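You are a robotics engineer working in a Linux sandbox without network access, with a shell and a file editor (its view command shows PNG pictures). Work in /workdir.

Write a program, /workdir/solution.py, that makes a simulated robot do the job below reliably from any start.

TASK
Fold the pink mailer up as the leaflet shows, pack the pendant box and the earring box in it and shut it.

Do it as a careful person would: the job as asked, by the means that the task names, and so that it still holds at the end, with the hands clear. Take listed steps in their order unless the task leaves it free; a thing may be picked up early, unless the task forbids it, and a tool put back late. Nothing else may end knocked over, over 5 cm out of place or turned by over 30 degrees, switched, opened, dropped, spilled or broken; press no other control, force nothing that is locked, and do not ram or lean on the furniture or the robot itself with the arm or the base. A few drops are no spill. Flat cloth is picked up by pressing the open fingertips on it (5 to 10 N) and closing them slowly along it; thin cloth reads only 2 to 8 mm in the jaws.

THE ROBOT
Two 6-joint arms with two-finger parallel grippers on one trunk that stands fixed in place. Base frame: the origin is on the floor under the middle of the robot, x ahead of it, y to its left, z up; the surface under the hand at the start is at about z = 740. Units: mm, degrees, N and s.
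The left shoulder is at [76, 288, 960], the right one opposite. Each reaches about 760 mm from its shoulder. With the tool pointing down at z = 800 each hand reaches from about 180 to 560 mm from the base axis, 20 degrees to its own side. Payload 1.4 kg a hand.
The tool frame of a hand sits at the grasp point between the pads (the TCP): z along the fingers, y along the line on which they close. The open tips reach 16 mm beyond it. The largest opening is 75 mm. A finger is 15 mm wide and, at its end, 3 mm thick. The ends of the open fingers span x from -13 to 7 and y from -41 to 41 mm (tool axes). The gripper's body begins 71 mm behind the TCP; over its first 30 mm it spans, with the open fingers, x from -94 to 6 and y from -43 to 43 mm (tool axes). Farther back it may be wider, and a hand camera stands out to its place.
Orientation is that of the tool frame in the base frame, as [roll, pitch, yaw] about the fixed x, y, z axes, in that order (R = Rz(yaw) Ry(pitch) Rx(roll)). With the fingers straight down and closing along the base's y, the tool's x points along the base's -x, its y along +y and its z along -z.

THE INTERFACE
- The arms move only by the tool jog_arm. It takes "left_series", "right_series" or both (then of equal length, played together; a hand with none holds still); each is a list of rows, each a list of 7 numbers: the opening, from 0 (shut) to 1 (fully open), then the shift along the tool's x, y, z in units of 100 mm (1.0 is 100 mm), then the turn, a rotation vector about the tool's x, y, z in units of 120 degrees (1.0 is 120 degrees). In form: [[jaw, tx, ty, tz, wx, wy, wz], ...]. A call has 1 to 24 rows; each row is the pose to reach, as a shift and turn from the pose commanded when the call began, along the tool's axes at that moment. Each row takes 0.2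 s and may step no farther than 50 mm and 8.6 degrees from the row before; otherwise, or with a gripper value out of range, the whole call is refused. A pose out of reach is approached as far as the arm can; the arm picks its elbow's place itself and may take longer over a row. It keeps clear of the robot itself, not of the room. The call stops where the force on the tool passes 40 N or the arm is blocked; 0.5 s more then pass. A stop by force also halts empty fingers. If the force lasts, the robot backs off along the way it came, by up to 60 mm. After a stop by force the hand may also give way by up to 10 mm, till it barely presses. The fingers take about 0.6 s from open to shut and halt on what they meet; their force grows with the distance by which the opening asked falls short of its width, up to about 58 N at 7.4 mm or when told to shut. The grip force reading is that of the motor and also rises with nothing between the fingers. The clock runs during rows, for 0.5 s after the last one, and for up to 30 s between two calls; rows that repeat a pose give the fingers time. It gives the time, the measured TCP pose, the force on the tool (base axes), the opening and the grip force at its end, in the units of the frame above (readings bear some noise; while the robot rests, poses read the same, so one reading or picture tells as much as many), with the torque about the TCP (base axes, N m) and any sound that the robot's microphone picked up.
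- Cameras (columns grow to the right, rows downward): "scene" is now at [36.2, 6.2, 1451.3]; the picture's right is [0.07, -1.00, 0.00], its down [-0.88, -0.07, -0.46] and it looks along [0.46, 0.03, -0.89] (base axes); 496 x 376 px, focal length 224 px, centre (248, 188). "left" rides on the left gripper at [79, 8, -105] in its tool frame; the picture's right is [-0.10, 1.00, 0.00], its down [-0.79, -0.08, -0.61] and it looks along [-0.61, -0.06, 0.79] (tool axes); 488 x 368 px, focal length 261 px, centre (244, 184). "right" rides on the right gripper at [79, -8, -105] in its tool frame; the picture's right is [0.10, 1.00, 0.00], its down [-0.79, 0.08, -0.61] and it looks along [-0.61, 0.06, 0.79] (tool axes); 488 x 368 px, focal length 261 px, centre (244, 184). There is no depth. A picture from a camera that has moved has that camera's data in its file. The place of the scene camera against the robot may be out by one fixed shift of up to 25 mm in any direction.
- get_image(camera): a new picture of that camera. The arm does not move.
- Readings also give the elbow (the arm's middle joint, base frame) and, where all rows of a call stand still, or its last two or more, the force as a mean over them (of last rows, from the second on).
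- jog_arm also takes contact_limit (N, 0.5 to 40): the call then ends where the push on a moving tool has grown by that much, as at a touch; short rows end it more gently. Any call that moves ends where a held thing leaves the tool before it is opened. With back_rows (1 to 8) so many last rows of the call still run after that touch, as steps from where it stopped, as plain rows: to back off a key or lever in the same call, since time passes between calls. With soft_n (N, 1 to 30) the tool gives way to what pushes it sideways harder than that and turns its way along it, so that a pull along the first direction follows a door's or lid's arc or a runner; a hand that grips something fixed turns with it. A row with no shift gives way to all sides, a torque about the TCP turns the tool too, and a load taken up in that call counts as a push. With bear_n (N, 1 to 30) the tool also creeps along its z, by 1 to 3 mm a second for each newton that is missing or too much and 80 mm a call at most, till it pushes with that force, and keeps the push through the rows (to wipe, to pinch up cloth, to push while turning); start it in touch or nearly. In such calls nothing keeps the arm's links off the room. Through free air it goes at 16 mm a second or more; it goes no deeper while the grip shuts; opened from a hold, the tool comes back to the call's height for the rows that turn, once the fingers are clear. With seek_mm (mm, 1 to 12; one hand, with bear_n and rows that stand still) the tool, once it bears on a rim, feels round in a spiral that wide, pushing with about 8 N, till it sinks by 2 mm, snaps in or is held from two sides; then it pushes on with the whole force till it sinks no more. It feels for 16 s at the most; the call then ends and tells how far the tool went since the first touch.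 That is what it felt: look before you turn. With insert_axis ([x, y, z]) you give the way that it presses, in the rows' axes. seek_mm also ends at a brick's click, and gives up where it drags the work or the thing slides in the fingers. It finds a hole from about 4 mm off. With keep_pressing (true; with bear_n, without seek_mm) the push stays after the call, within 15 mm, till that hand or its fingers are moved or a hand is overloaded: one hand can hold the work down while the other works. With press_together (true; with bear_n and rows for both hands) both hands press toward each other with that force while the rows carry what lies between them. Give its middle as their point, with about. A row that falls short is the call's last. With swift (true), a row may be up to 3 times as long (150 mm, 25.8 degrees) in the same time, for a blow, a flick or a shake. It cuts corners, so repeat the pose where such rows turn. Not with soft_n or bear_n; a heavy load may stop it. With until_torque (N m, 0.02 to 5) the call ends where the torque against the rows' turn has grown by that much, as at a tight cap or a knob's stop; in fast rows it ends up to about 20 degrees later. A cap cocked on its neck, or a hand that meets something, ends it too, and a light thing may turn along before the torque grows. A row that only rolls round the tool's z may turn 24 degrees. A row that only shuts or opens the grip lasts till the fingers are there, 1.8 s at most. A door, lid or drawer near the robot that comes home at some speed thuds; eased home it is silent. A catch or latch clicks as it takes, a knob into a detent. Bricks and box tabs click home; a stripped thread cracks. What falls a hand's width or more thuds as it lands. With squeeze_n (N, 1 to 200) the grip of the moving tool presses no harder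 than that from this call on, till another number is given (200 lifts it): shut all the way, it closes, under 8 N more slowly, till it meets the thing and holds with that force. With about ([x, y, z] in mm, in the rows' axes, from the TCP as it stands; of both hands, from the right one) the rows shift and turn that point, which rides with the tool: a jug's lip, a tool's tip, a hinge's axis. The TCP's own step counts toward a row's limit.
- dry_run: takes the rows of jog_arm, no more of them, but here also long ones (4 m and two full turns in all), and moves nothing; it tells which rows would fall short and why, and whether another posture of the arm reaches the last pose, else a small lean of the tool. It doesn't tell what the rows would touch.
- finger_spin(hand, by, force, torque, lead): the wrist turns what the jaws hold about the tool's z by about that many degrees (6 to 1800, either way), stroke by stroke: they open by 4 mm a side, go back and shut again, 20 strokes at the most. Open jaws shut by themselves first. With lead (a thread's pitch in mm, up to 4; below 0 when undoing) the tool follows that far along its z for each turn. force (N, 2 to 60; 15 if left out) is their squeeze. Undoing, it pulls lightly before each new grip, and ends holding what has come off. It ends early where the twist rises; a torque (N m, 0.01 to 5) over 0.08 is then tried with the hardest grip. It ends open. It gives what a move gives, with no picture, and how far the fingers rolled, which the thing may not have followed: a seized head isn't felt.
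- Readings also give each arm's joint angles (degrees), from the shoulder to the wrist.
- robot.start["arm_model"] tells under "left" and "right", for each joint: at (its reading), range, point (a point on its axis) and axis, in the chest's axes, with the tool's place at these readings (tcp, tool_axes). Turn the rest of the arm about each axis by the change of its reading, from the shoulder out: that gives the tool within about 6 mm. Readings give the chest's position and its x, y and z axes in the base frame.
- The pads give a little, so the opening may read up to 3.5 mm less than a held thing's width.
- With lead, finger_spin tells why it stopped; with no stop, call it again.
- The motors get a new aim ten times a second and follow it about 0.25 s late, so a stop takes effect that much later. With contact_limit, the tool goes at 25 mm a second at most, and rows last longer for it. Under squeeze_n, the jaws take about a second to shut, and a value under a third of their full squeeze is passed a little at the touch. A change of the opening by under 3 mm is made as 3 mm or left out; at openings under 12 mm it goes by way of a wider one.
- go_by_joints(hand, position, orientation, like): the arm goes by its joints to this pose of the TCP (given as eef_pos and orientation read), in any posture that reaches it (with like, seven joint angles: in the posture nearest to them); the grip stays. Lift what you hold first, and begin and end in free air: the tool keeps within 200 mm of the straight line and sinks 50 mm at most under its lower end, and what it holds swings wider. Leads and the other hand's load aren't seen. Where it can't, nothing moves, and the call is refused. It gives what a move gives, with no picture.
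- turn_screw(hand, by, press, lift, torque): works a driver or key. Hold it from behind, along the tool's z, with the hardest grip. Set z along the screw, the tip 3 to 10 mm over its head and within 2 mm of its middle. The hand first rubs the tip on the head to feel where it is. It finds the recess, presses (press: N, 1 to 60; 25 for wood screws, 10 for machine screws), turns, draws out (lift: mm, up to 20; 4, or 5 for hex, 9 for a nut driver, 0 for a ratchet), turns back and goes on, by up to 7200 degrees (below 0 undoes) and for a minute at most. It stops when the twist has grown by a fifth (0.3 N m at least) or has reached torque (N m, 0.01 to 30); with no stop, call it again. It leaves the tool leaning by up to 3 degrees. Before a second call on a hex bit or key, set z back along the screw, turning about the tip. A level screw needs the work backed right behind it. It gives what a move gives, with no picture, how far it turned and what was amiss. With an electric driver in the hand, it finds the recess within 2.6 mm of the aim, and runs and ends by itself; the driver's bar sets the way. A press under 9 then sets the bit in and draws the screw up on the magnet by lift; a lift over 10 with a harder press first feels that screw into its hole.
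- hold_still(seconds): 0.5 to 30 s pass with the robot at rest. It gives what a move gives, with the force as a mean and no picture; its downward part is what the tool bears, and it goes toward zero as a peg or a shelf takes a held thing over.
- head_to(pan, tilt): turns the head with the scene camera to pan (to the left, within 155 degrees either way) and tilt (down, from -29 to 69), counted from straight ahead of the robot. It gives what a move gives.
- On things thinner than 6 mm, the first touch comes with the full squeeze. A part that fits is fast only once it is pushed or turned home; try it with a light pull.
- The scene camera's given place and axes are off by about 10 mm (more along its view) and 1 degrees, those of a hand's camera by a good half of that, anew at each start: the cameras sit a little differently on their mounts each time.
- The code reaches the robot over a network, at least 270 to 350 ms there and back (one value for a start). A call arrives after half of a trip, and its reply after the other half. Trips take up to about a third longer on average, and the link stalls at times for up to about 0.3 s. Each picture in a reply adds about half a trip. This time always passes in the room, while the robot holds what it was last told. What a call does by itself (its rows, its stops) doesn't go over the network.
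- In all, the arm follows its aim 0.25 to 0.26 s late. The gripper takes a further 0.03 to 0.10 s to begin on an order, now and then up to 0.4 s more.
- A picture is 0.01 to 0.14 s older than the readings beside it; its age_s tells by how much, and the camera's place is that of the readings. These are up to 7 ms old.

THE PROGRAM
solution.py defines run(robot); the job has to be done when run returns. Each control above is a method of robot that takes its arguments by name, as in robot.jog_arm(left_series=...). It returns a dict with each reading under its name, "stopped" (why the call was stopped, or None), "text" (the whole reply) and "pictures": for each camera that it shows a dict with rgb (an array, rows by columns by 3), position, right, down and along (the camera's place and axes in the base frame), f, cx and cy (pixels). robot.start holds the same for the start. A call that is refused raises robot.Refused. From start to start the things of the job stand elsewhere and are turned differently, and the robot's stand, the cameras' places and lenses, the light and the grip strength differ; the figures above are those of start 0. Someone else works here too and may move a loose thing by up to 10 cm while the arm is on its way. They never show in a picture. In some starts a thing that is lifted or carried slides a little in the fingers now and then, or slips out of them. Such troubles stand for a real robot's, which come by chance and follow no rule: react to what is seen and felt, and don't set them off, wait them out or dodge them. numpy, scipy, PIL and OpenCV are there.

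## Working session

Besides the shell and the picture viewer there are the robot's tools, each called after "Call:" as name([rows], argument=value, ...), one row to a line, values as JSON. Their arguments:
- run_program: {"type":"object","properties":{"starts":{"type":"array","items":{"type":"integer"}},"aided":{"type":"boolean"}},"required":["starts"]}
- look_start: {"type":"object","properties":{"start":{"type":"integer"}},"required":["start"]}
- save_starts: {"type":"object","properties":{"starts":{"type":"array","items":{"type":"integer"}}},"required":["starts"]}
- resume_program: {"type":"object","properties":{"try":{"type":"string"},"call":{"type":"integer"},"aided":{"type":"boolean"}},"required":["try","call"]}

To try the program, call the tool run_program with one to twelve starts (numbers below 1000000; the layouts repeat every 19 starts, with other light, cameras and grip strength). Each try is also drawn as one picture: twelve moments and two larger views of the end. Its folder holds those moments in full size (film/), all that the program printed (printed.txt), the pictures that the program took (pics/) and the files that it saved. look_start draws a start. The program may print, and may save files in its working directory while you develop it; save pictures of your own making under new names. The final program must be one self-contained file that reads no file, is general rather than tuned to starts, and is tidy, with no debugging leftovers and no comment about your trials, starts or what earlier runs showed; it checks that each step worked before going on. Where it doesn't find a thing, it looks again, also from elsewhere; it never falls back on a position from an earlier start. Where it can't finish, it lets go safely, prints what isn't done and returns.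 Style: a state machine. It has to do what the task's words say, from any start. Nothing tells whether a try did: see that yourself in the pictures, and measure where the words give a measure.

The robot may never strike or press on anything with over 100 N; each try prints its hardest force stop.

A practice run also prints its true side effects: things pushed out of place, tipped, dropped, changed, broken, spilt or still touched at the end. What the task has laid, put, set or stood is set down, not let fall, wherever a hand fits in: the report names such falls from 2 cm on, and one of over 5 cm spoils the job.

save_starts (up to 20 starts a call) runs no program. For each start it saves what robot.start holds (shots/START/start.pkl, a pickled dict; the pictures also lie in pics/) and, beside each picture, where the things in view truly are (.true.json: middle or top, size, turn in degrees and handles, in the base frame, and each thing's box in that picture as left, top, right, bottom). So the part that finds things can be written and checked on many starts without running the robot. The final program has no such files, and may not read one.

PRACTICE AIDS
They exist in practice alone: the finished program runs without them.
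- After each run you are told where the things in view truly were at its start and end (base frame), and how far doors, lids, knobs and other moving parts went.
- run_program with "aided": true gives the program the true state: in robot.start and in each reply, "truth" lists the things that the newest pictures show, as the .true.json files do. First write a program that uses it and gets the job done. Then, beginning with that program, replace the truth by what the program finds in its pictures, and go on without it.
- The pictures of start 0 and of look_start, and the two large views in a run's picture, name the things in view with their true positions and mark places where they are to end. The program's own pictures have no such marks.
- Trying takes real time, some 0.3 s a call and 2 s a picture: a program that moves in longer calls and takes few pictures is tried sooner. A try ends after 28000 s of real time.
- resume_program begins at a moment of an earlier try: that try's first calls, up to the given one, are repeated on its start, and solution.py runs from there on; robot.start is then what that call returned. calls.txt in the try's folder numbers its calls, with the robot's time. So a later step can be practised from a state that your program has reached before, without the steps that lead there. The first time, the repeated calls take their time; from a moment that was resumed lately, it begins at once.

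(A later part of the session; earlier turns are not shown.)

View /workdir/v/b.png

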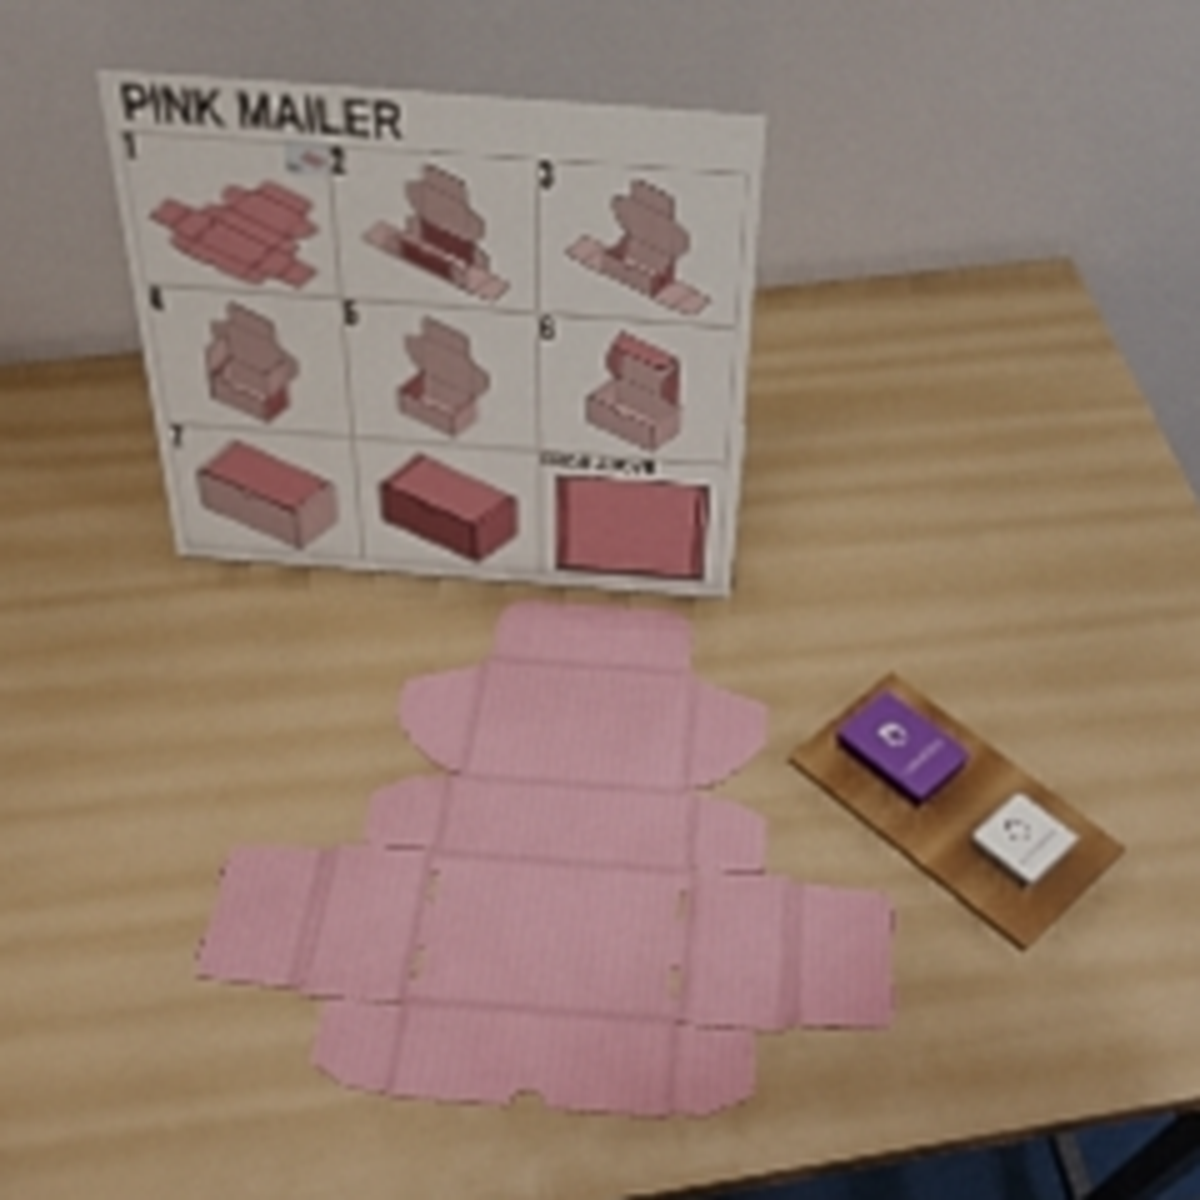

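```bash
cd /workdir; cat > dev/lib0.py <<'E'
import numpy as np, pickle, time
from scipy.spatial.transform import Rotation as Rot
def rpy(o): return Rot.from_euler('xyz',o,degrees=True).as_matrix()
DOWN=rpy([180,0,180])
def Rx(a): return Rot.from_euler('x',a,degrees=True).as_matrix()
def Ry(a): return Rot.from_euler('y',a,degrees=True).as_matrix()
def Rz(a): return Rot.from_euler('z',a,degrees=True).as_matrix()
class Bot:
    def __init__(s,robot):
        s.r=robot; s.last=robot.start; s.log=[]
        s.cmd={h:s.meas(h) for h in ('left','right')}
        s.jaw={h:min(1,s.last[h+'_opening']/75) for h in ('left','right')}
    def meas(s,h): return np.array(s.last[h+'_eef_pos'],float), rpy(s.last[h+'_orientation'])
    def move(s,h,p=None,R=None,jaw=None,step=40,ang=8,hold=0,**kw):
        p0,R0=s.cmd[h]
        p=p0 if p is None else np.array(p,float); R=R0 if R is None else R
        if jaw is not None: s.jaw[h]=jaw
        rv=Rot.from_matrix(R0.T@R).as_rotvec()
        n=int(max(1,np.ceil(np.linalg.norm(p-p0)/step),np.ceil(np.degrees(np.linalg.norm(rv))/ang)))
        W=[(p0+(p-p0)*k/n,R0@Rot.from_rotvec(rv*k/n).as_matrix()) for k in range(1,n+1)]
        W+=[W[-1]]*hold
        while W:
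            c,W=W[:24],W[24:]
            pa,Ra=s.cmd[h]
            rows=[[s.jaw[h],*(Ra.T@(q-pa)/100),*(np.degrees(Rot.from_matrix(Ra.T@Q).as_rotvec())/120)] for q,Q in c]
            s.last=s.r.jog_arm(**{h+'_series':[[float(x) for x in r] for r in rows]},**kw)
            s.cmd[h]=c[-1]
            if s.last['stopped']:
                print('STOP',s.last['stopped']); s.cmd[h]=s.meas(h); break
        m=s.meas(h)
        print(h,'cmd',np.round(p,1),'err',np.round(m[0]-p,1),'rot',np.round(np.degrees(Rot.from_matrix(m[1]@R.T).as_rotvec()),1),'F',s.last[h+'_ft_force'],'q',s.last[h+'_joint angles'],'pics',list(s.last.get('pictures',{})))
        return s.last
    def pic(s,c):
        r=s.r.get_image(camera=c); s.log.append(r); return r
    def save(s): pickle.dump(s.log,open('log.pkl','wb'))
E
cat dev/lib0.py > solution.py; cat >> solution.py <<'E'
def run(robot):
    b=Bot(robot)
    print(robot.start.get('truth'))
    b.move('left',[560,200,1000],Ry(-45)@DOWN); print(b.last['text']); b.pic('left'); print(b.log[-1].keys(), b.log[-1]['text'])
    b.move('left',[650,170,960],Ry(-35)@DOWN); b.pic('left')
    b.move('left',[650,60,900],Ry(-35)@DOWN); b.pic('left')
    b.move('left',[660,60,1000],Ry(-35)@DOWN); b.pic('left')
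    b.move('left',[400,100,950],Ry(20)@DOWN); b.pic('left')
    b.move('left',[450,0,900],Ry(10)@DOWN); b.pic('left')
    b.move('left',[400,100,830],Ry(10)@DOWN); b.pic('left')
    b.move('left',[400,100,900],Ry(0)@DOWN)
    b.move('left',[400,100,900],Rx(-45)@DOWN)
    b.move('right',[400,-200,900],Rz(90)@Ry(-50)@DOWN); b.pic('right'); b.pic('left'); b.pic('scene')
    b.move('left',[400,100,900],DOWN); b.pic('right')
    b.move('left',jaw=0,hold=4); b.pic('right');b.pic('left')
    b.move('left',[400,100,900],Rz(-90)@DOWN); b.pic('right');b.pic('left')
    b.move('left',jaw=1,hold=4); b.pic('right');b.pic('left')
    b.save()
E
```

```text
(no output)
```

Call:
run_program(starts=[4], aided=true)

```text
start 4: the program ran to its end; ended at 37 s after 31 calls; force stops 0; side effects: none; picture: runs/003_start4/film.png
truly, at the start (base frame, mm): pink mailer middle [424.0, -25.0, 741.0], turned -105.0 degrees; pendant box middle [517.0, -282.0, 757.0], turned -56.0 degrees; pink mailer inside top [428.0, -26.0, 743.0], turned -105.0 degrees; earring box middle [430.0, -341.0, 757.0], turned -56.0 degrees; pink mailer left inner wall middle [472.0, 158.0, 741.0], turned to 0.0 degrees (shut 90.0, open 0.0); pink mailer left front ear middle [370.0, 101.0, 741.0], turned to -0.0 degrees (shut 90.0, open 0.0); pink mailer left wall top middle [463.0, 125.0, 741.0], turned to 0.0 degrees (shut 90.0, open 0.0); pink mailer left outer wall middle [454.0, 91.0, 741.0], turned to -0.0 degrees (shut 90.0, open 0.0); order board middle [476.0, -310.0, 744.0], turned -56.0 degrees; pink mailer right inner wall middle [376.0, -208.0, 741.0], turned to 0.0 degrees (shut 90.0, open 0.0); pink mailer right wall top middle [384.0, -175.0, 741.0], turned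 to 0.0 degrees (shut 90.0, open 0.0); pink mailer front wall middle [341.0, -3.0, 741.0], turned to 0.0 degrees (shut 90.0, open 0.0)
truly, at the end (base frame, mm): pink mailer middle [424.0, -24.0, 742.0], turned -105.0 degrees; pendant box middle [517.0, -282.0, 757.0], turned -56.0 degrees; pink mailer inside top [427.0, -25.0, 743.0], turned -105.0 degrees; earring box middle [430.0, -341.0, 757.0], turned -56.0 degrees; pink mailer left front ear middle [370.0, 102.0, 742.0], turned to -0.0 degrees (shut 90.0, open 0.0); pink mailer left inner wall middle [472.0, 158.0, 742.0], turned to -0.0 degrees (shut 90.0, open 0.0); pink mailer left wall top middle [463.0, 125.0, 742.0], turned to -0.0 degrees (shut 90.0, open 0.0); pink mailer left outer wall middle [454.0, 92.0, 742.0], turned to 0.0 degrees (shut 90.0, open 0.0); pink mailer right inner wall middle [375.0, -207.0, 742.0], turned to -0.0 degrees (shut 90.0, open 0.0); pink mailer right wall top middle [384.0, -174.0, 742.0], turned to -0.0 degrees (shut 90.0, open 0.0); pink mailer right outer wall middle [393.0, -140.0, 742.0], turned to -0.0 degrees (shut 90.0, open 0.0); pink mailer right back ear middle [477.0, -151.0, 742.0], turned to -0.0 degrees (shut 90.0, open 0.0); pink mailer front wall middle [341.0, -3.0, 742.0], turned to 0.1 degrees (shut 90.0, open 0.0); pink mailer right front ear middle [314.0, -108.0, 742.0], turned to -0.0 degrees (shut 90.0, open 0.0); pink mailer left back ear middle [533.0, 59.0, 742.0], turned to -0.0 degrees (shut 90.0, open 0.0); order board middle [476.0, -310.0, 744.0], turned -56.0 degrees
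truly, parts that move: pink mailer left inner wall turns from 90 (shut) to 0 (open) degrees: 0 at the start, 0 to 0 on the way, -0 at the end; pink mailer left front ear turns from 90 (shut) to 0 (open) degrees: -0 at the start, -0 to -0 on the way, -0 at the end; pink mailer left wall top turns from 90 (shut) to 0 (open) degrees: 0 at the start, 0 to 0 on the way, -0 at the end; pink mailer left outer wall turns from 90 (shut) to 0 (open) degrees: -0 at the start, -0 to -0 on the way, 0 at the end; pink mailer right inner wall turns from 90 (shut) to 0 (open) degrees: 0 at the start, 0 to 0 on the way, -0 at the end; pink mailer right wall top turns from 90 (shut) to 0 (open) degrees: 0 at the start, 0 to 0 on the way, -0 at the end; pink mailer front wall turns from 90 (shut) to 0 (open) degrees: 0 at the start, 0 to 0.1 on the way, 0.1 at the end; pink mailer left back ear turns from 90 (shut) to 0 (open) degrees: 0 at the start, 0 to 0 on the way, -0 at the end
ngles: [13.4, 22.0, 0.0, 82.4, 31.6, 99.2, 9.7]
left_elbow: [176.1, 272.1, 1204.9]
right_eef_pos: [205.4, -519.9, 973.7]
right_orientation: [-178.9, 0.0, 179.9]
right_ft_force: [0.2, 1.3, -0.1]
right_ft_torque: [-0.01, 0.03, 0.02]
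right_opening: 75.1
right_finger_force: 0.0
right_joint angles: [-48.9, 3.2, 0.0, 102.8, 73.2, 90.7, -48.8]
right_elbow: [83.1, -325.8, 1223.9]
left joints allow a turn about the tool's z of: [130.0, -110.0]
chest position: [-0.1, 0.1, 960.0]
chest axes: [[1.0, 0.0, 0.0], [0.0, 1.0, 0.0], [0.0, 0.0, 1.0]]
head pan, tilt: [-10.0, 62.1]
dict_keys(['stopped', 'text', 'taken', 'truth', 'pictures']) taken
left cmd [650. 170. 960.] err [-10.1   5.8  14. ] rot [-0.3 -3.5  0.1] F [-2.5, 1.2, -3.7] q [13.6, 58.7, 0.0, 23.5, 60.1, 98.2, 11.0] pics []
left cmd [650.  60. 900.] err [-15.8  62.   35.7] rot [-0.2 -1.7 -0.1] F [-1.5, 1.2, -0.4] q [19.2, 65.8, 0.0, 17.6, 61.3, 101.1, 15.5] pics []
left cmd [ 660.   60. 1000.] err [-26.1  62.1 -64.1] rot [-0.2 -1.7 -0.2] F [0.0, 0.0, -0.4] q [19.2, 66.1, 0.0, 17.0, 61.7, 101.1, 15.5] pics []
left cmd [400. 100. 950.] err [-20.5  62.3 -73.7] rot [ 0.1 -2.2 -0.2] F [8.1, -3.2, -0.7] q [18.6, 45.9, 0.0, 69.6, 81.4, 84.6, 17.5] pics []
left cmd [450.   0. 900.] err [-20.6  62.7 -68.8] rot [-0.6 -1.7  0.2] F [-7.1, 4.1, -0.2] q [28.3, 62.4, 0.0, 45.8, 78.8, 85.5, 28.1] pics []
left cmd [400. 100. 830.] err [-16.   57.3 -69.7] rot [-0.8 -1.8  0.2] F [3.9, -2.4, 0.6] q [19.7, 48.4, 0.0, 89.9, 49.1, 86.5, 19.6] pics []
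left cmd [400. 100. 900.] err [-22.1  61.8 -73.1] rot [-0.3 -1.5  0.2] F [4.9, -1.7, -0.3] q [21.0, 31.4, 0.0, 99.9, 47.2, 90.3, 21.1] pics []
left cmd [400. 100. 900.] err [-22.3  60.5 -70.3] rot [ 0.5 -1.8  0.2] F [-5.2, -1.8, 1.8] q [3.6, 31.5, 0.0, 112.2, 30.8, 45.7, 5.3] pics []
right cmd [ 400. -200.  900.] err [-2.4 -1.3  2.3] rot [-0.2  0.  -0.6] F [-5.6, 0.2, -0.5] q [0.0, 18.0, 0.0, 107.6, 53.7, 40.2, -89.0] pics []
left cmd [400. 100. 900.] err [-21.9  62.4 -71. ] rot [-0.4 -1.8 -0.2] F [-5.0, 3.4, 0.4] q [21.0, 31.0, 0.0, 100.1, 47.1, 90.3, 20.7] pics []
left cmd [400. 100. 900.] err [-21.7  62.1 -71.2] rot [-0.  -1.8 -0.1] F [0.5, 0.4, 0.0] q [21.1, 31.1, 0.0, 99.9, 47.3, 90.6, 21.0] pics []
left cmd [400. 100. 900.] err [-22.   62.1 -72.7] rot [ 0.1 -1.5  0.4] F [4.2, -1.4, -0.2] q [30.1, 27.8, 0.0, 106.0, 45.0, 90.8, -59.5] pics []
left cmd [400. 100. 900.] err [-22.5  62.2 -73. ] rot [ 0.1 -1.4  0.2] F [0.4, -0.5, -0.8] q [30.1, 27.8, 0.0, 106.1, 45.0, 90.8, -59.7] pics []
```

```bash
cd /workdir; ls runs/003_start4 runs/003_start4/pics; cat runs/003_start4/calls.txt | head -20; cut -c1-400 runs/003_start4/printed.txt | head -20; cat > dev/mont.py <<'E'
import sys
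from PIL import Image, ImageDraw
def mont(files,out,cols=3,scale=1.0):
    ims=[Image.open(f).convert('RGB') for f in files]
    w=int(max(i.width for i in ims)*scale);h=int(max(i.height for i in ims)*scale)
    W=Image.new('RGB',(w*min(cols,len(ims)),h*((len(ims)+cols-1)//cols)))
    for i,(m,f) in enumerate(zip(ims,files)):
        m=m.resize((int(m.width*scale),int(m.height*scale)),Image.LANCZOS)
        ImageDraw.Draw(m).text((3,3),f.split('/')[-1],fill=(255,255,0))
        W.paste(m,((i%cols)*w,(i//cols)*h))
    W.save(out)
if __name__=='__main__':
    mont(sys.argv[4:],sys.argv[1],int(sys.argv[2]),float(sys.argv[3]))
E
python3 dev/mont.py v/a.png 4 1 runs/003_start4/pics/*.png
```

```text
runs/003_start4:
calls.txt
film
film.png
log.pkl
pics
printed.txt
solution.py

runs/003_start4/pics:
000_left.json
000_left.png
000_right.json
000_right.png
000_scene.json
000_scene.png
002_left.json
002_left.png
004_left.json
004_left.png
007_left.json
007_left.png
009_left.json
009_left.png
012_left.json
012_left.png
014_left.json
014_left.png
016_left.json
016_left.png
022_right.json
022_right.png
023_left.json
023_left.png
024_scene.json
024_scene.png
026_right.json
026_right.png
029_right.json
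029_right.png
030_left.json
030_left.png
032_right.json
032_right.png
033_left.json
033_left.png
036_right.json
036_right.png
037_left.json
037_left.png
1 2.5 s jog_arm
2 2.9 s get_image
3 4.7 s jog_arm
4 5.0 s get_image
5 6.6 s jog_arm
6 6.9 s get_image
7 8.2 s jog_arm
8 8.5 s get_image
9 10.9 s jog_arm
10 11.2 s get_image
11 13.0 s jog_arm
12 13.3 s get_image
13 15.1 s jog_arm
14 15.4 s get_image
15 16.8 s jog_arm
16 18.8 s jog_arm
17 22.4 s jog_arm
18 22.7 s get_image
19 23.1 s get_image
20 23.6 s get_image
[{'name': 'pink mailer', 'centre': [424.0, -25.0, 741.0], 'size': [176.0, 108.0, 3.0], 'yaw': -105.0, 'tilt': 0, 'foot_top_z': [740.0, 743.0]}, {'name': 'pendant box', 'centre': [517.0, -282.0, 757.0], 'size': [52.0, 76.0, 18.0], 'yaw': -56.0, 'tilt': 0, 'foot_top_z': [748.0, 766.0]}, {'name': 'pink mailer inside', 'top': [428.0, -26.0, 743.0], 'size': [132.0, 81.0], 'yaw': -105.0}, {'name': 'earr
left cmd [ 560.  200. 1000.] err [-3.   1.9 -0.5] rot [-0.2  0.2 -0. ] F [-6.9, 1.6, -1.4] q [13.4, 22.0, 0.0, 82.4, 31.6, 99.2, 9.7] pics []
time: 2.5
left_eef_pos: [557.0, 201.9, 999.5]
left_orientation: [-179.7, 44.8, -179.8]
left_ft_force: [-6.9, 1.6, -1.4]
left_ft_torque: [0.02, 0.1, -0.07]
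left_opening: 75.1
left_finger_force: 0.1
left_joint angles: [13.4, 22.0, 0.0, 82.4, 31.6, 99.2, 9.7]
left_elbow: [176.1, 272.1, 1204.9]
right_eef_pos: [205.4, -519.9, 973.7]
right_orientation: [-178.9, 0.0, 179.9]
right_ft_force: [0.2, 1.3, -0.1]
right_ft_torque: [-0.01, 0.03, 0.02]
right_opening: 75.1
right_finger_force: 0.0
right_joint angles: [-48.9, 3.2, 0.0, 102.8, 73.2, 90.7, -48.8]
right_elbow: [83.1, -325.8, 1223.9]
left joints allow a turn about the tool's z of: [130.0, -110.0]
```

View /workdir/v/a.png

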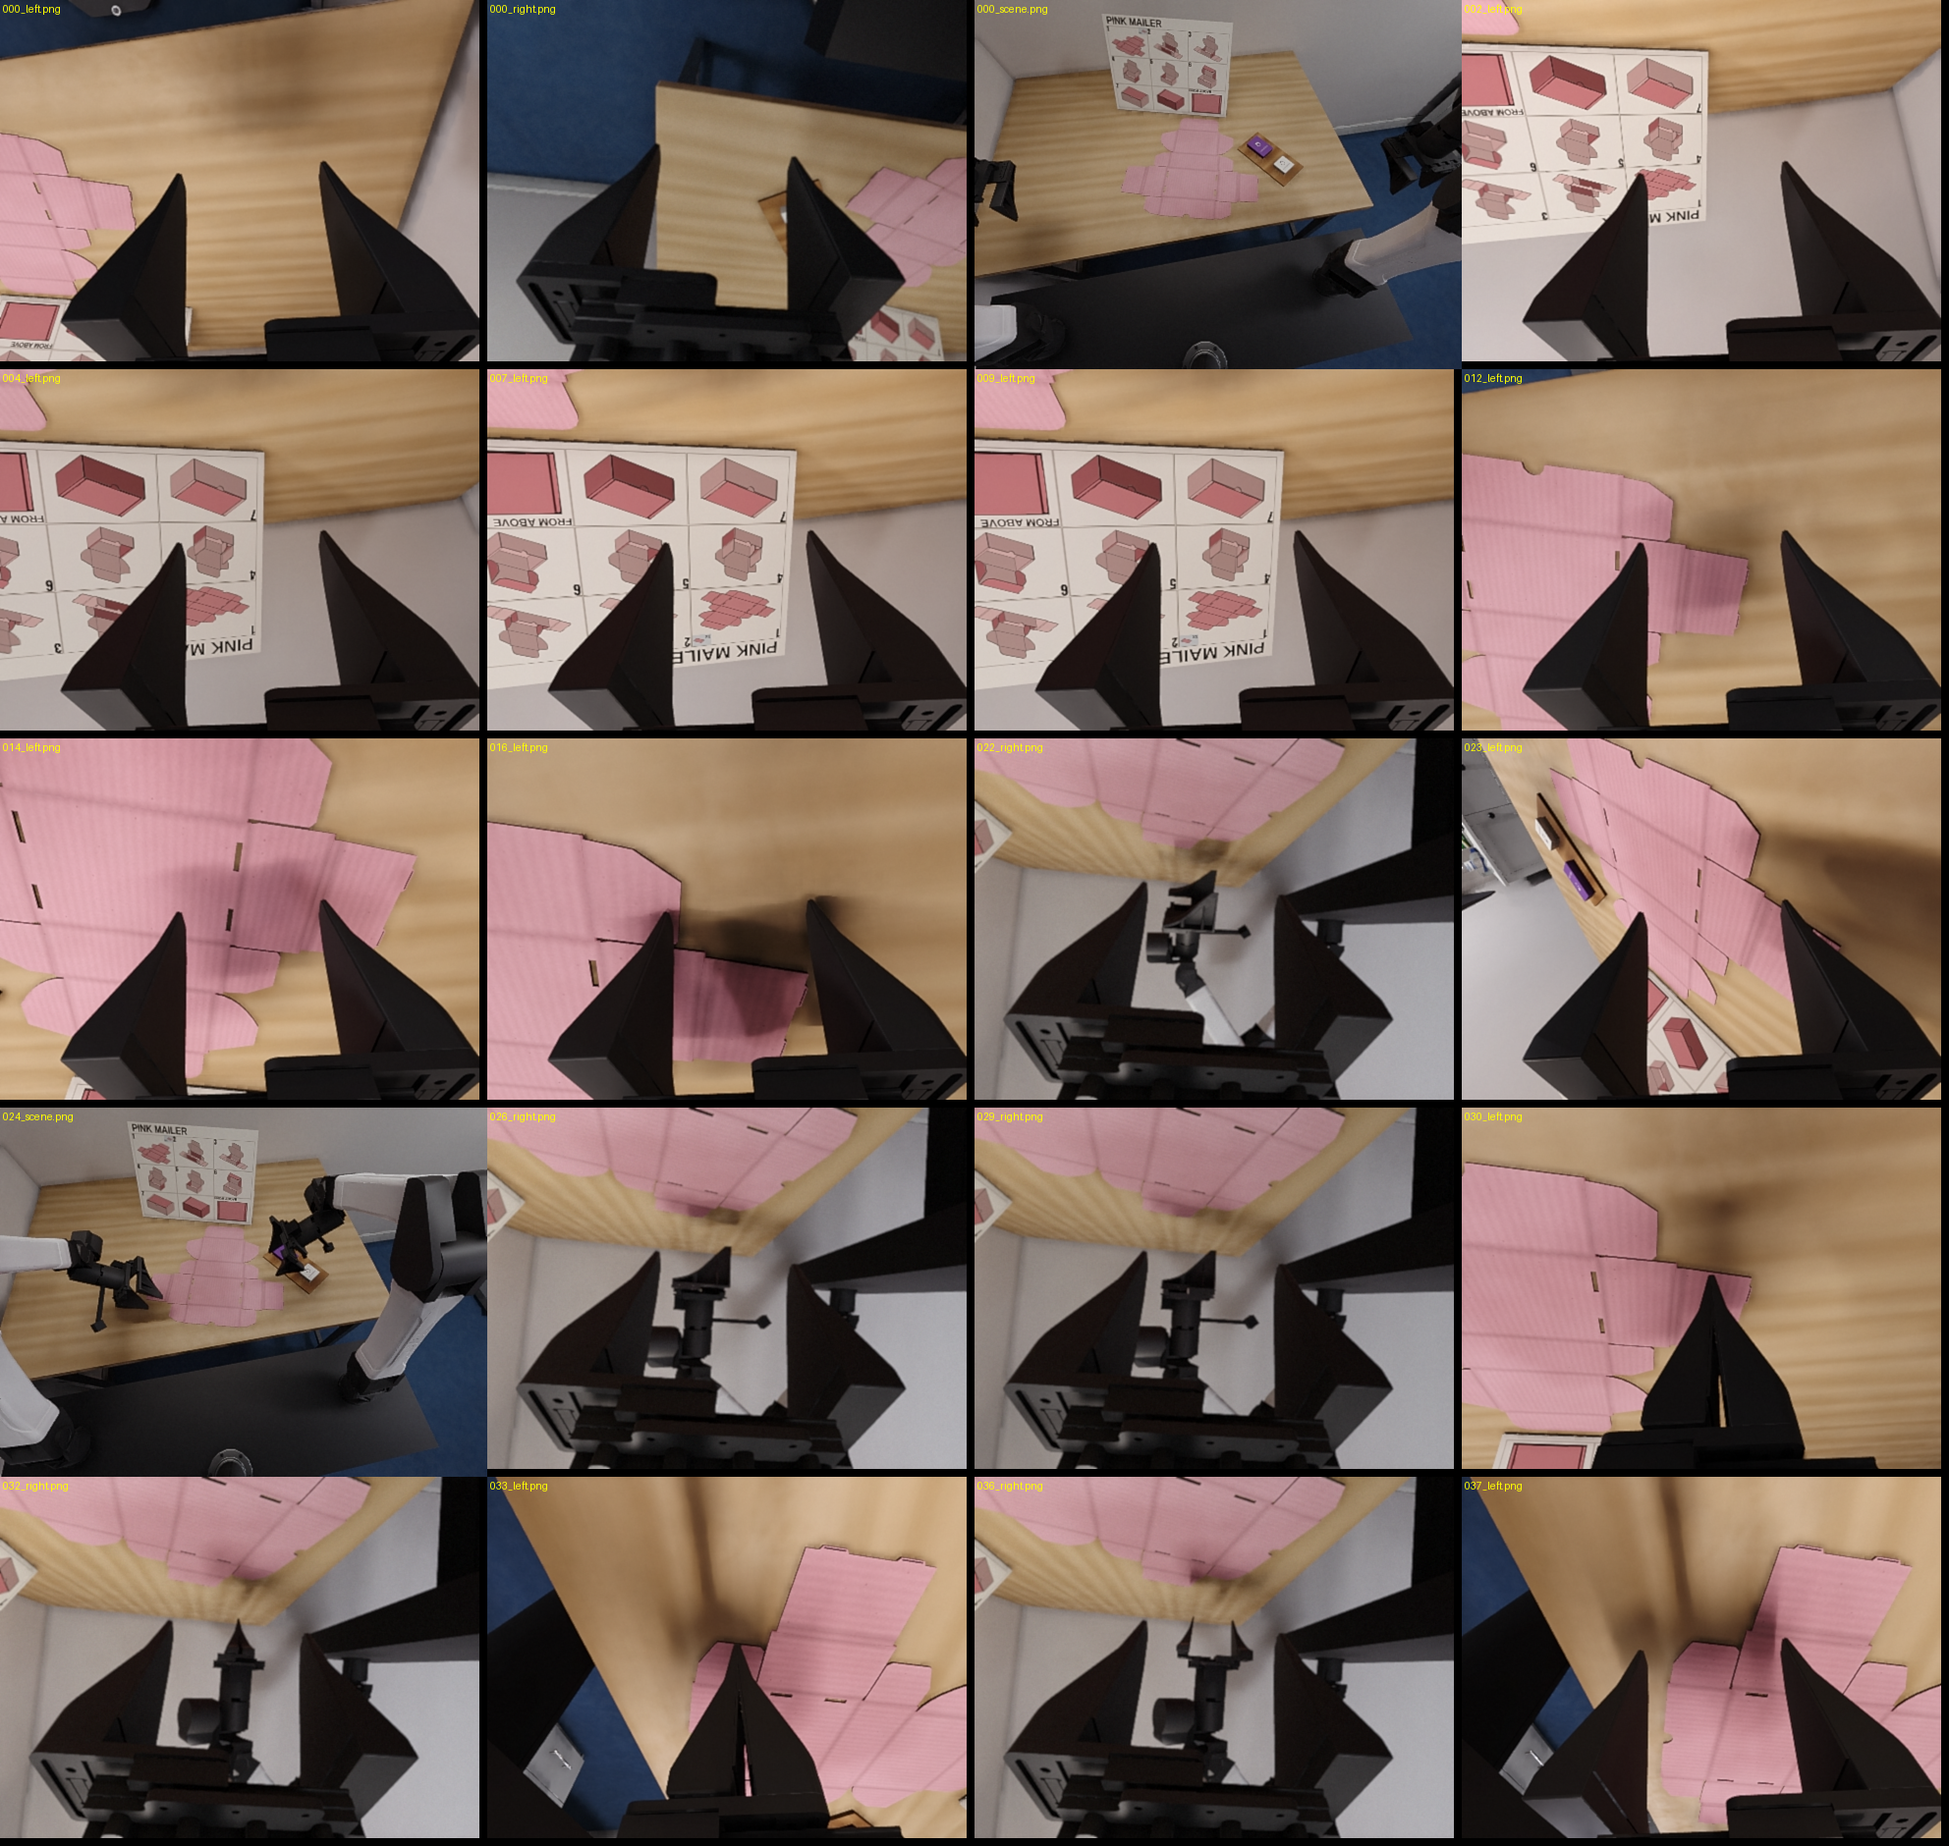

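```bash
cd /workdir; python3 -c "
from PIL import Image
P='runs/003_start4/pics/'
a=Image.open(P+'007_left.png').rotate(180).crop((160,50,488,310)).resize((984,780),Image.LANCZOS)
b=Image.open(P+'002_left.png').rotate(180).crop((220,110,488,330)).resize((938,770),Image.LANCZOS)
W=Image.new('RGB',(1930,1400)); W.paste(a,(0,0)); W.paste(b,(990,0))
for i,(n,box) in enumerate((('029_right',(170,130,310,280)),('032_right',(180,130,320,280)),('036_right',(170,130,310,280)))):
    c=Image.open(P+n+'.png').crop(box).rotate(180).resize((560,600),Image.LANCZOS).point(lambda v:int(255*(v/255)**.6)); W.paste(c,(i*600,790))
W.save('v/a.png')
"
```

```text
(no output)
```

View /workdir/v/a.png

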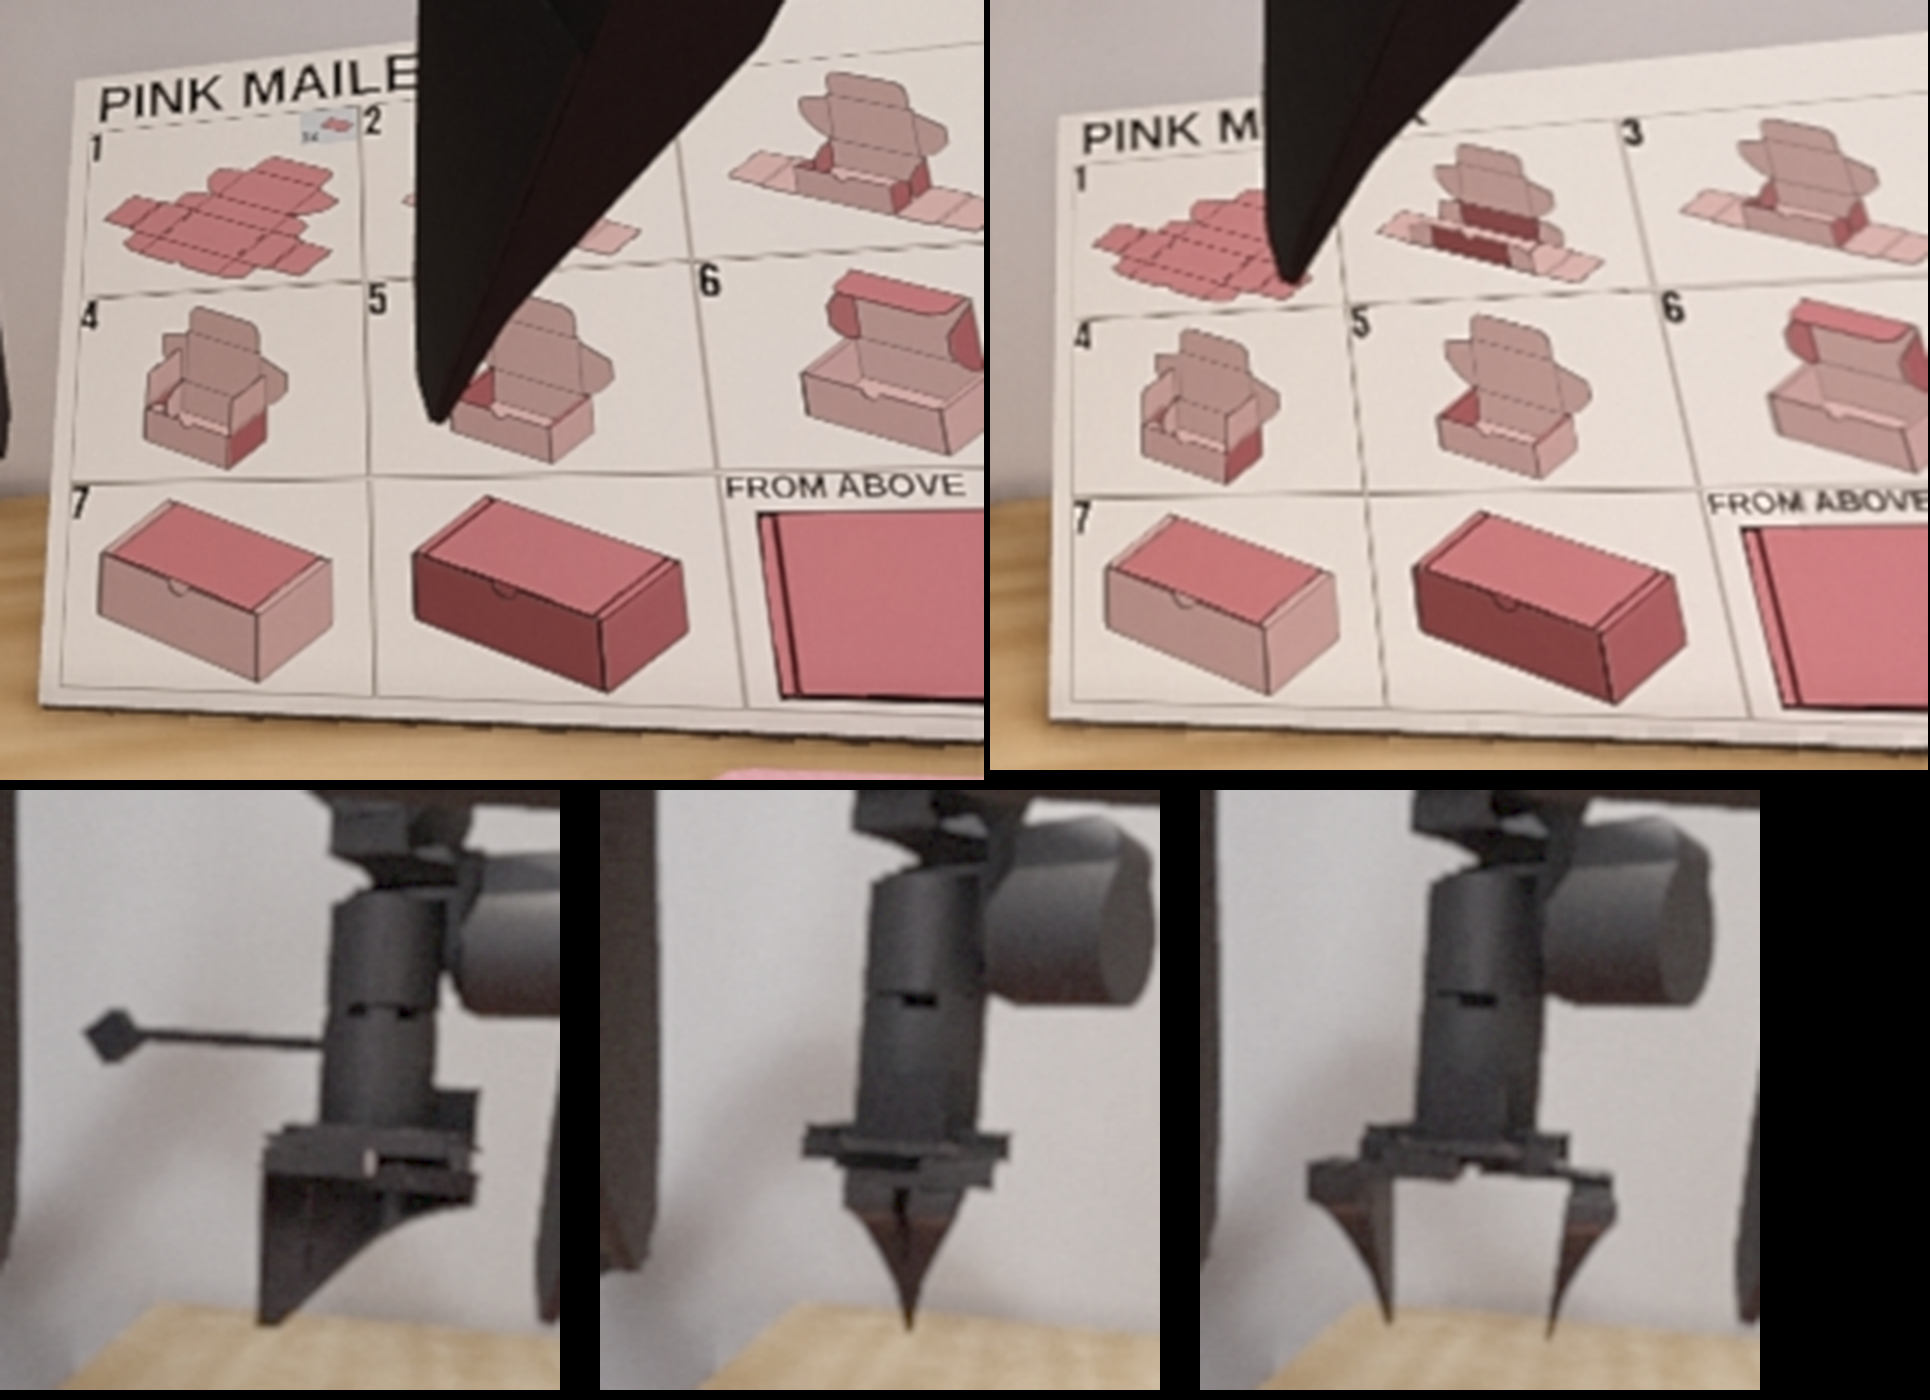

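```bash
cd /workdir; pip list 2>/dev/null | head -30; which gcc g++ cc; python3 - <<'E'
import pickle,numpy as np
np.set_printoptions(precision=2,suppress=True)
for s in (0,4,9):
  d=pickle.load(open(f'shots/{s}/start.pkl','rb'))
  for h in ('left','right'):
    m=d['arm_model'][h]; P=np.array(m['point']);A=np.array(m['axis']);T=np.array(m['tool_axes']);tcp=np.array(m['tcp'])
    q=m['at']
    n=A[1]; rad=np.cross(n,[0,0,1])
    print(h,q,'az',np.degrees(np.arctan2(rad[1],rad[0])))
    f=lambda p:np.array([(p-P[0])@rad,(p-P[0])@n,p[2]])
    L=[f(p) for p in P]
    u=L[3]-L[1]; v=L[4]-L[3]; w=L[5]-L[4]
    print(' sh',L[1],'upper',np.hypot(u[0],u[2]),np.degrees(np.arctan2(u[0],u[2]))-q[1],'fore',np.hypot(v[0],v[2]),np.degrees(np.arctan2(v[0],v[2]))-q[1]-q[3],'w',w, 'tool->P6',T@(P[6]-tcp),'tool->P5',T@(P[5]-tcp),'tool->P4',T@(P[4]-tcp),'a6',T@A[6])
    print(d[h+'_eef_pos'],tcp+[0,0,960])
  for c in ('left','right'):
    p=d['pictures'][c]
    from scipy.spatial.transform import Rotation as Rot
    R=Rot.from_euler('xyz',d[c+'_orientation'],degrees=True).as_matrix()
    print(c,p['f'],p['cx'],p['cy'],p['rgb'].shape,R.T@(p['position']-d[c+'_eef_pos']),np.round(R.T@p['right'],3).tolist(),np.round(R.T@p['along'],3).tolist())
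  p=d['pictures']['scene']; print(p['f'],p['position'],p['rgb'].shape)
E
```

```text
left [35.21, 23.3, 0.0, 82.62, 73.94, 90.2, 35.18] az -35.212636633533
 sh [20.01 -0.08  0.  ] upper 264.0187616401842 -0.007091577492030154 fore 252.26092571129678 -13.761763857685168 w [ 39.62   0.05 -73.9 ] tool->P6 [ -44.02    0.01 -131.03] tool->P5 [ -76.28  -22.73 -166.33] tool->P4 [ -44.16    0.16 -240.33] a6 [-0. -0. -1.]
[324.3, 83.2, 952.5] [324.4  83.1 952.5]
right [20.85, 20.4, 0.0, 86.73, 72.77, 89.75, 20.79] az 20.854458039578347
 sh [20.   -0.02  0.  ] upper 263.96746223434434 0.007438837261751985 fore 252.2200484333125 -13.76601317234973 w [ 39.6   0.  -73.9] tool->P6 [ -44.     -0.04 -131.  ] tool->P5 [ -80.91   13.98 -166.34] tool->P4 [ -43.9     0.26 -240.3 ] a6 [-0.  0.  1.]
[356.0, -169.7, 952.2] [ 356.1 -169.7  952.3]
left 261.2 244.0 184.0 (368, 488, 3) [  78.94    6.68 -103.96] [-0.099, 0.995, 0.001] [-0.609, -0.061, 0.791]
right 261.2 244.0 184.0 (368, 488, 3) [  78.51   -6.72 -103.74] [0.096, 0.995, 0.001] [-0.609, 0.058, 0.791]
224.2 [  36.2    6.2 1451.3] (376, 496, 3)
left [-18.0, 6.56, 0.0, 104.45, 68.97, 90.66, -18.01] az 18.00552390014549
 sh [19.99  0.02  0.  ] upper 264.02919939845464 0.0010220895717756306 fore 252.25657287738787 -13.745007093860792 w [ 39.56   0.08 -73.9 ] tool->P6 [ -43.98    0.07 -130.94] tool->P5 [ -81.57   12.26 -166.33] tool->P4 [ -43.73    0.79 -240.24] a6 [-0.  0. -1.]
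[301.1, 394.7, 950.3] [301.2 394.7 950.3]
right [-48.86, 3.2, 0.0, 102.76, 73.22, 90.68, -48.8] az -48.85988945711277
 sh [19.98  0.07  0.  ] upper 264.0160681233673 0.017078984590499502 fore 252.20480394163792 -13.755814502393562 w [ 40.54   0.04 -73.4 ] tool->P6 [ -43.96    0.02 -131.  ] tool->P5 [ -70.02  -29.72 -166.34] tool->P4 [ -43.32   -0.62 -240.3 ] a6 [-0.  0.  1.]
[205.6, -519.7, 973.7] [ 205.5 -519.8  973.6]
left 261.2 244.0 184.0 (368, 488, 3) [  78.26    7.89 -103.95] [-0.098, 0.995, -0.002] [-0.61, -0.059, 0.79]
right 261.2 244.0 184.0 (368, 488, 3) [  79.99   -6.93 -103.49] [0.098, 0.995, -0.002] [-0.611, 0.061, 0.789]
241.0 [  35.7  -14.4 1451.7] (376, 496, 3)
left [33.63, 20.51, 0.0, 80.75, 78.68, 90.21, 33.65] az -33.634449829810244
 sh [19.97 -0.05  0.  ] upper 264.05183908441086 0.008588587678872273 fore 252.2438813834072 -13.759380766569365 w [ 39.52  -0.01 -74.  ] tool->P6 [ -43.97    0.03 -131.08] tool->P5 [ -76.86  -21.89 -166.34] tool->P4 [ -44.17    0.21 -240.38] a6 [ 0.  0. -1.]
[320.1, 98.4, 977.7] [320.   98.5 977.8]
right [-37.7, 4.0, 0.0, 102.26, 73.21, 90.73, -37.61] az -37.69959869854742
 sh [19.96  0.01  0.  ] upper 264.0461813292533 0.009253299778826829 fore 252.2417783131988 -13.7378619273656 w [ 40.2   -0.02 -73.6 ] tool->P6 [ -44.03    0.02 -131.04] tool->P5 [ -75.35  -24.09 -166.29] tool->P4 [ -43.47   -0.7  -240.25] a6 [ 0. -0.  1.]
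[246.4, -480.8, 972.2] [ 246.2 -480.6  972.1]
left 261.2 244.0 184.0 (368, 488, 3) [  79.74    7.28 -104.47] [-0.097, 0.995, 0.0] [-0.608, -0.06, 0.792]
right 261.2 244.0 184.0 (368, 488, 3) [  78.69   -7.37 -103.9 ] [0.098, 0.995, 0.0] [-0.608, 0.059, 0.792]
255.3 [  39.2    3.6 1453.6] (376, 496, 3)which: no gcc in (/usr/local/sbin:/usr/local/bin:/usr/sbin:/usr/bin:/sbin:/bin)
which: no g++ in (/usr/local/sbin:/usr/local/bin:/usr/sbin:/usr/bin:/sbin:/bin)
which: no cc in (/usr/local/sbin:/usr/local/bin:/usr/sbin:/usr/bin:/sbin:/bin)
```

View /workdir/runs/003_start4/film.png

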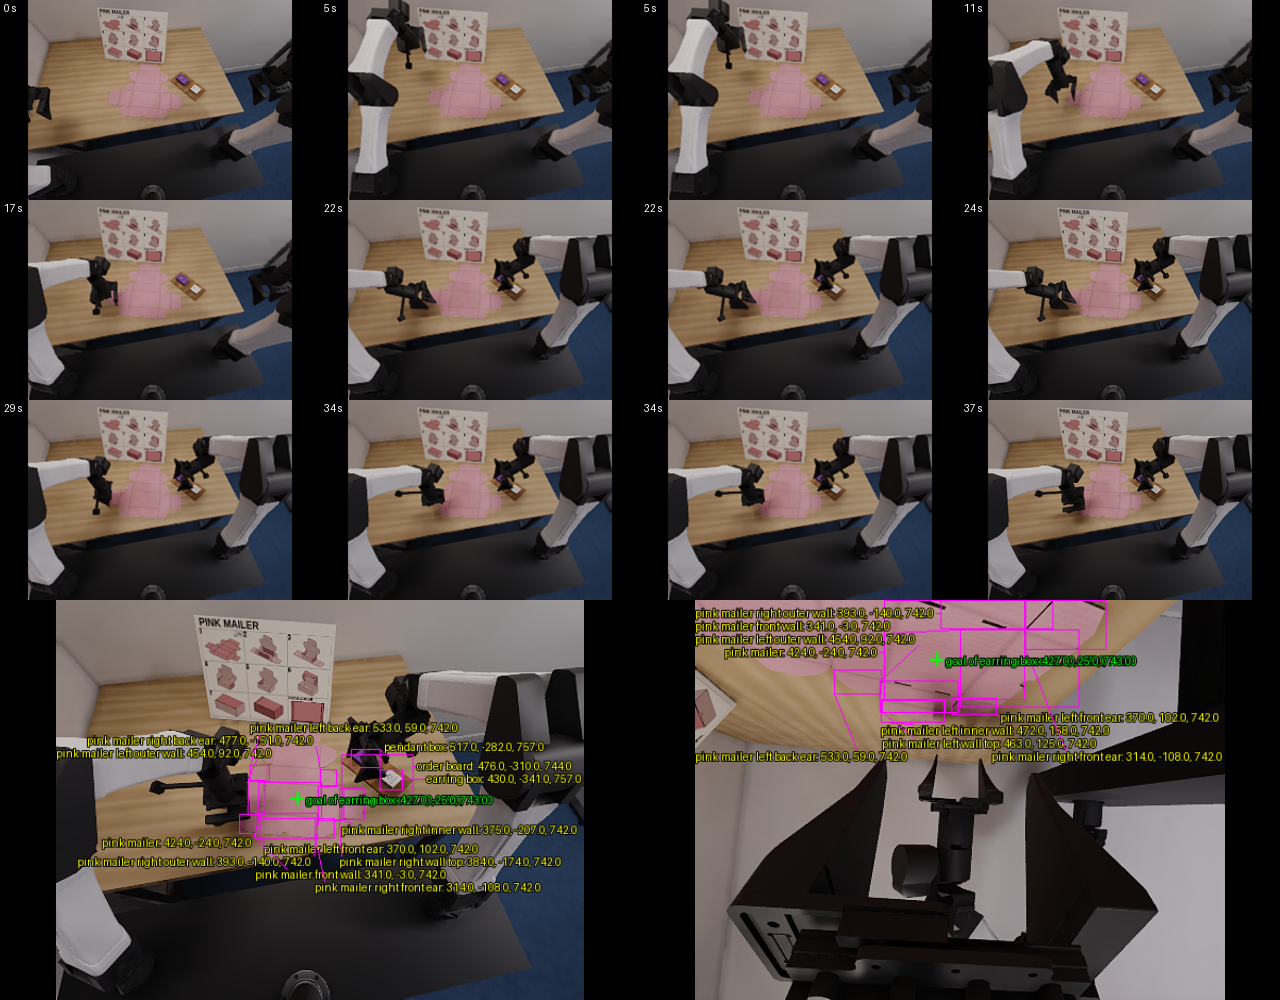

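```bash
cd /workdir; ls -la runs/003_start4/film; python3 -c "
from PIL import Image; import glob
for f in sorted(glob.glob('runs/003_start4/film/*'))[:3]:
    try: print(f,Image.open(f).size)
    except Exception as e: print(f,open(f).read()[:300])
import cv2,scipy,numpy; print(cv2.__version__,scipy.__version__,numpy.__version__)
"; python3 -c "import matplotlib"
```

```text
total 2220
drwxr-xr-x 2 agent agent   4096 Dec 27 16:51 .
drwxr-xr-x 4 agent agent   4096 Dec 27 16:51 ..
-rw-r--r-- 1 agent agent 211934 Jan  1  1970 00_0s.png
-rw-r--r-- 1 agent agent 179418 Jan  1  1970 01_5s.png
-rw-r--r-- 1 agent agent 179418 Jan  1  1970 02_5s.png
-rw-r--r-- 1 agent agent 176110 Jan  1  1970 03_11s.png
-rw-r--r-- 1 agent agent 173519 Jan  1  1970 04_17s.png
-rw-r--r-- 1 agent agent 178368 Jan  1  1970 05_22s.png
-rw-r--r-- 1 agent agent 178368 Jan  1  1970 06_22s.png
-rw-r--r-- 1 agent agent 218456 Jan  1  1970 07_24s.png
-rw-r--r-- 1 agent agent 176968 Jan  1  1970 08_29s.png
-rw-r--r-- 1 agent agent 177041 Jan  1  1970 09_34s.png
-rw-r--r-- 1 agent agent 177041 Jan  1  1970 10_34s.png
-rw-r--r-- 1 agent agent 215522 Jan  1  1970 11_37s.png
runs/003_start4/film/00_0s.png (640, 400)
runs/003_start4/film/01_5s.png (640, 400)
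runs/003_start4/film/02_5s.png (640, 400)
4.12.0 1.16.1 2.3.5
Traceback (most recent call last):
  File "<string>", line 1, in <module>
    import matplotlib
ModuleNotFoundError: No module named 'matplotlib'
```

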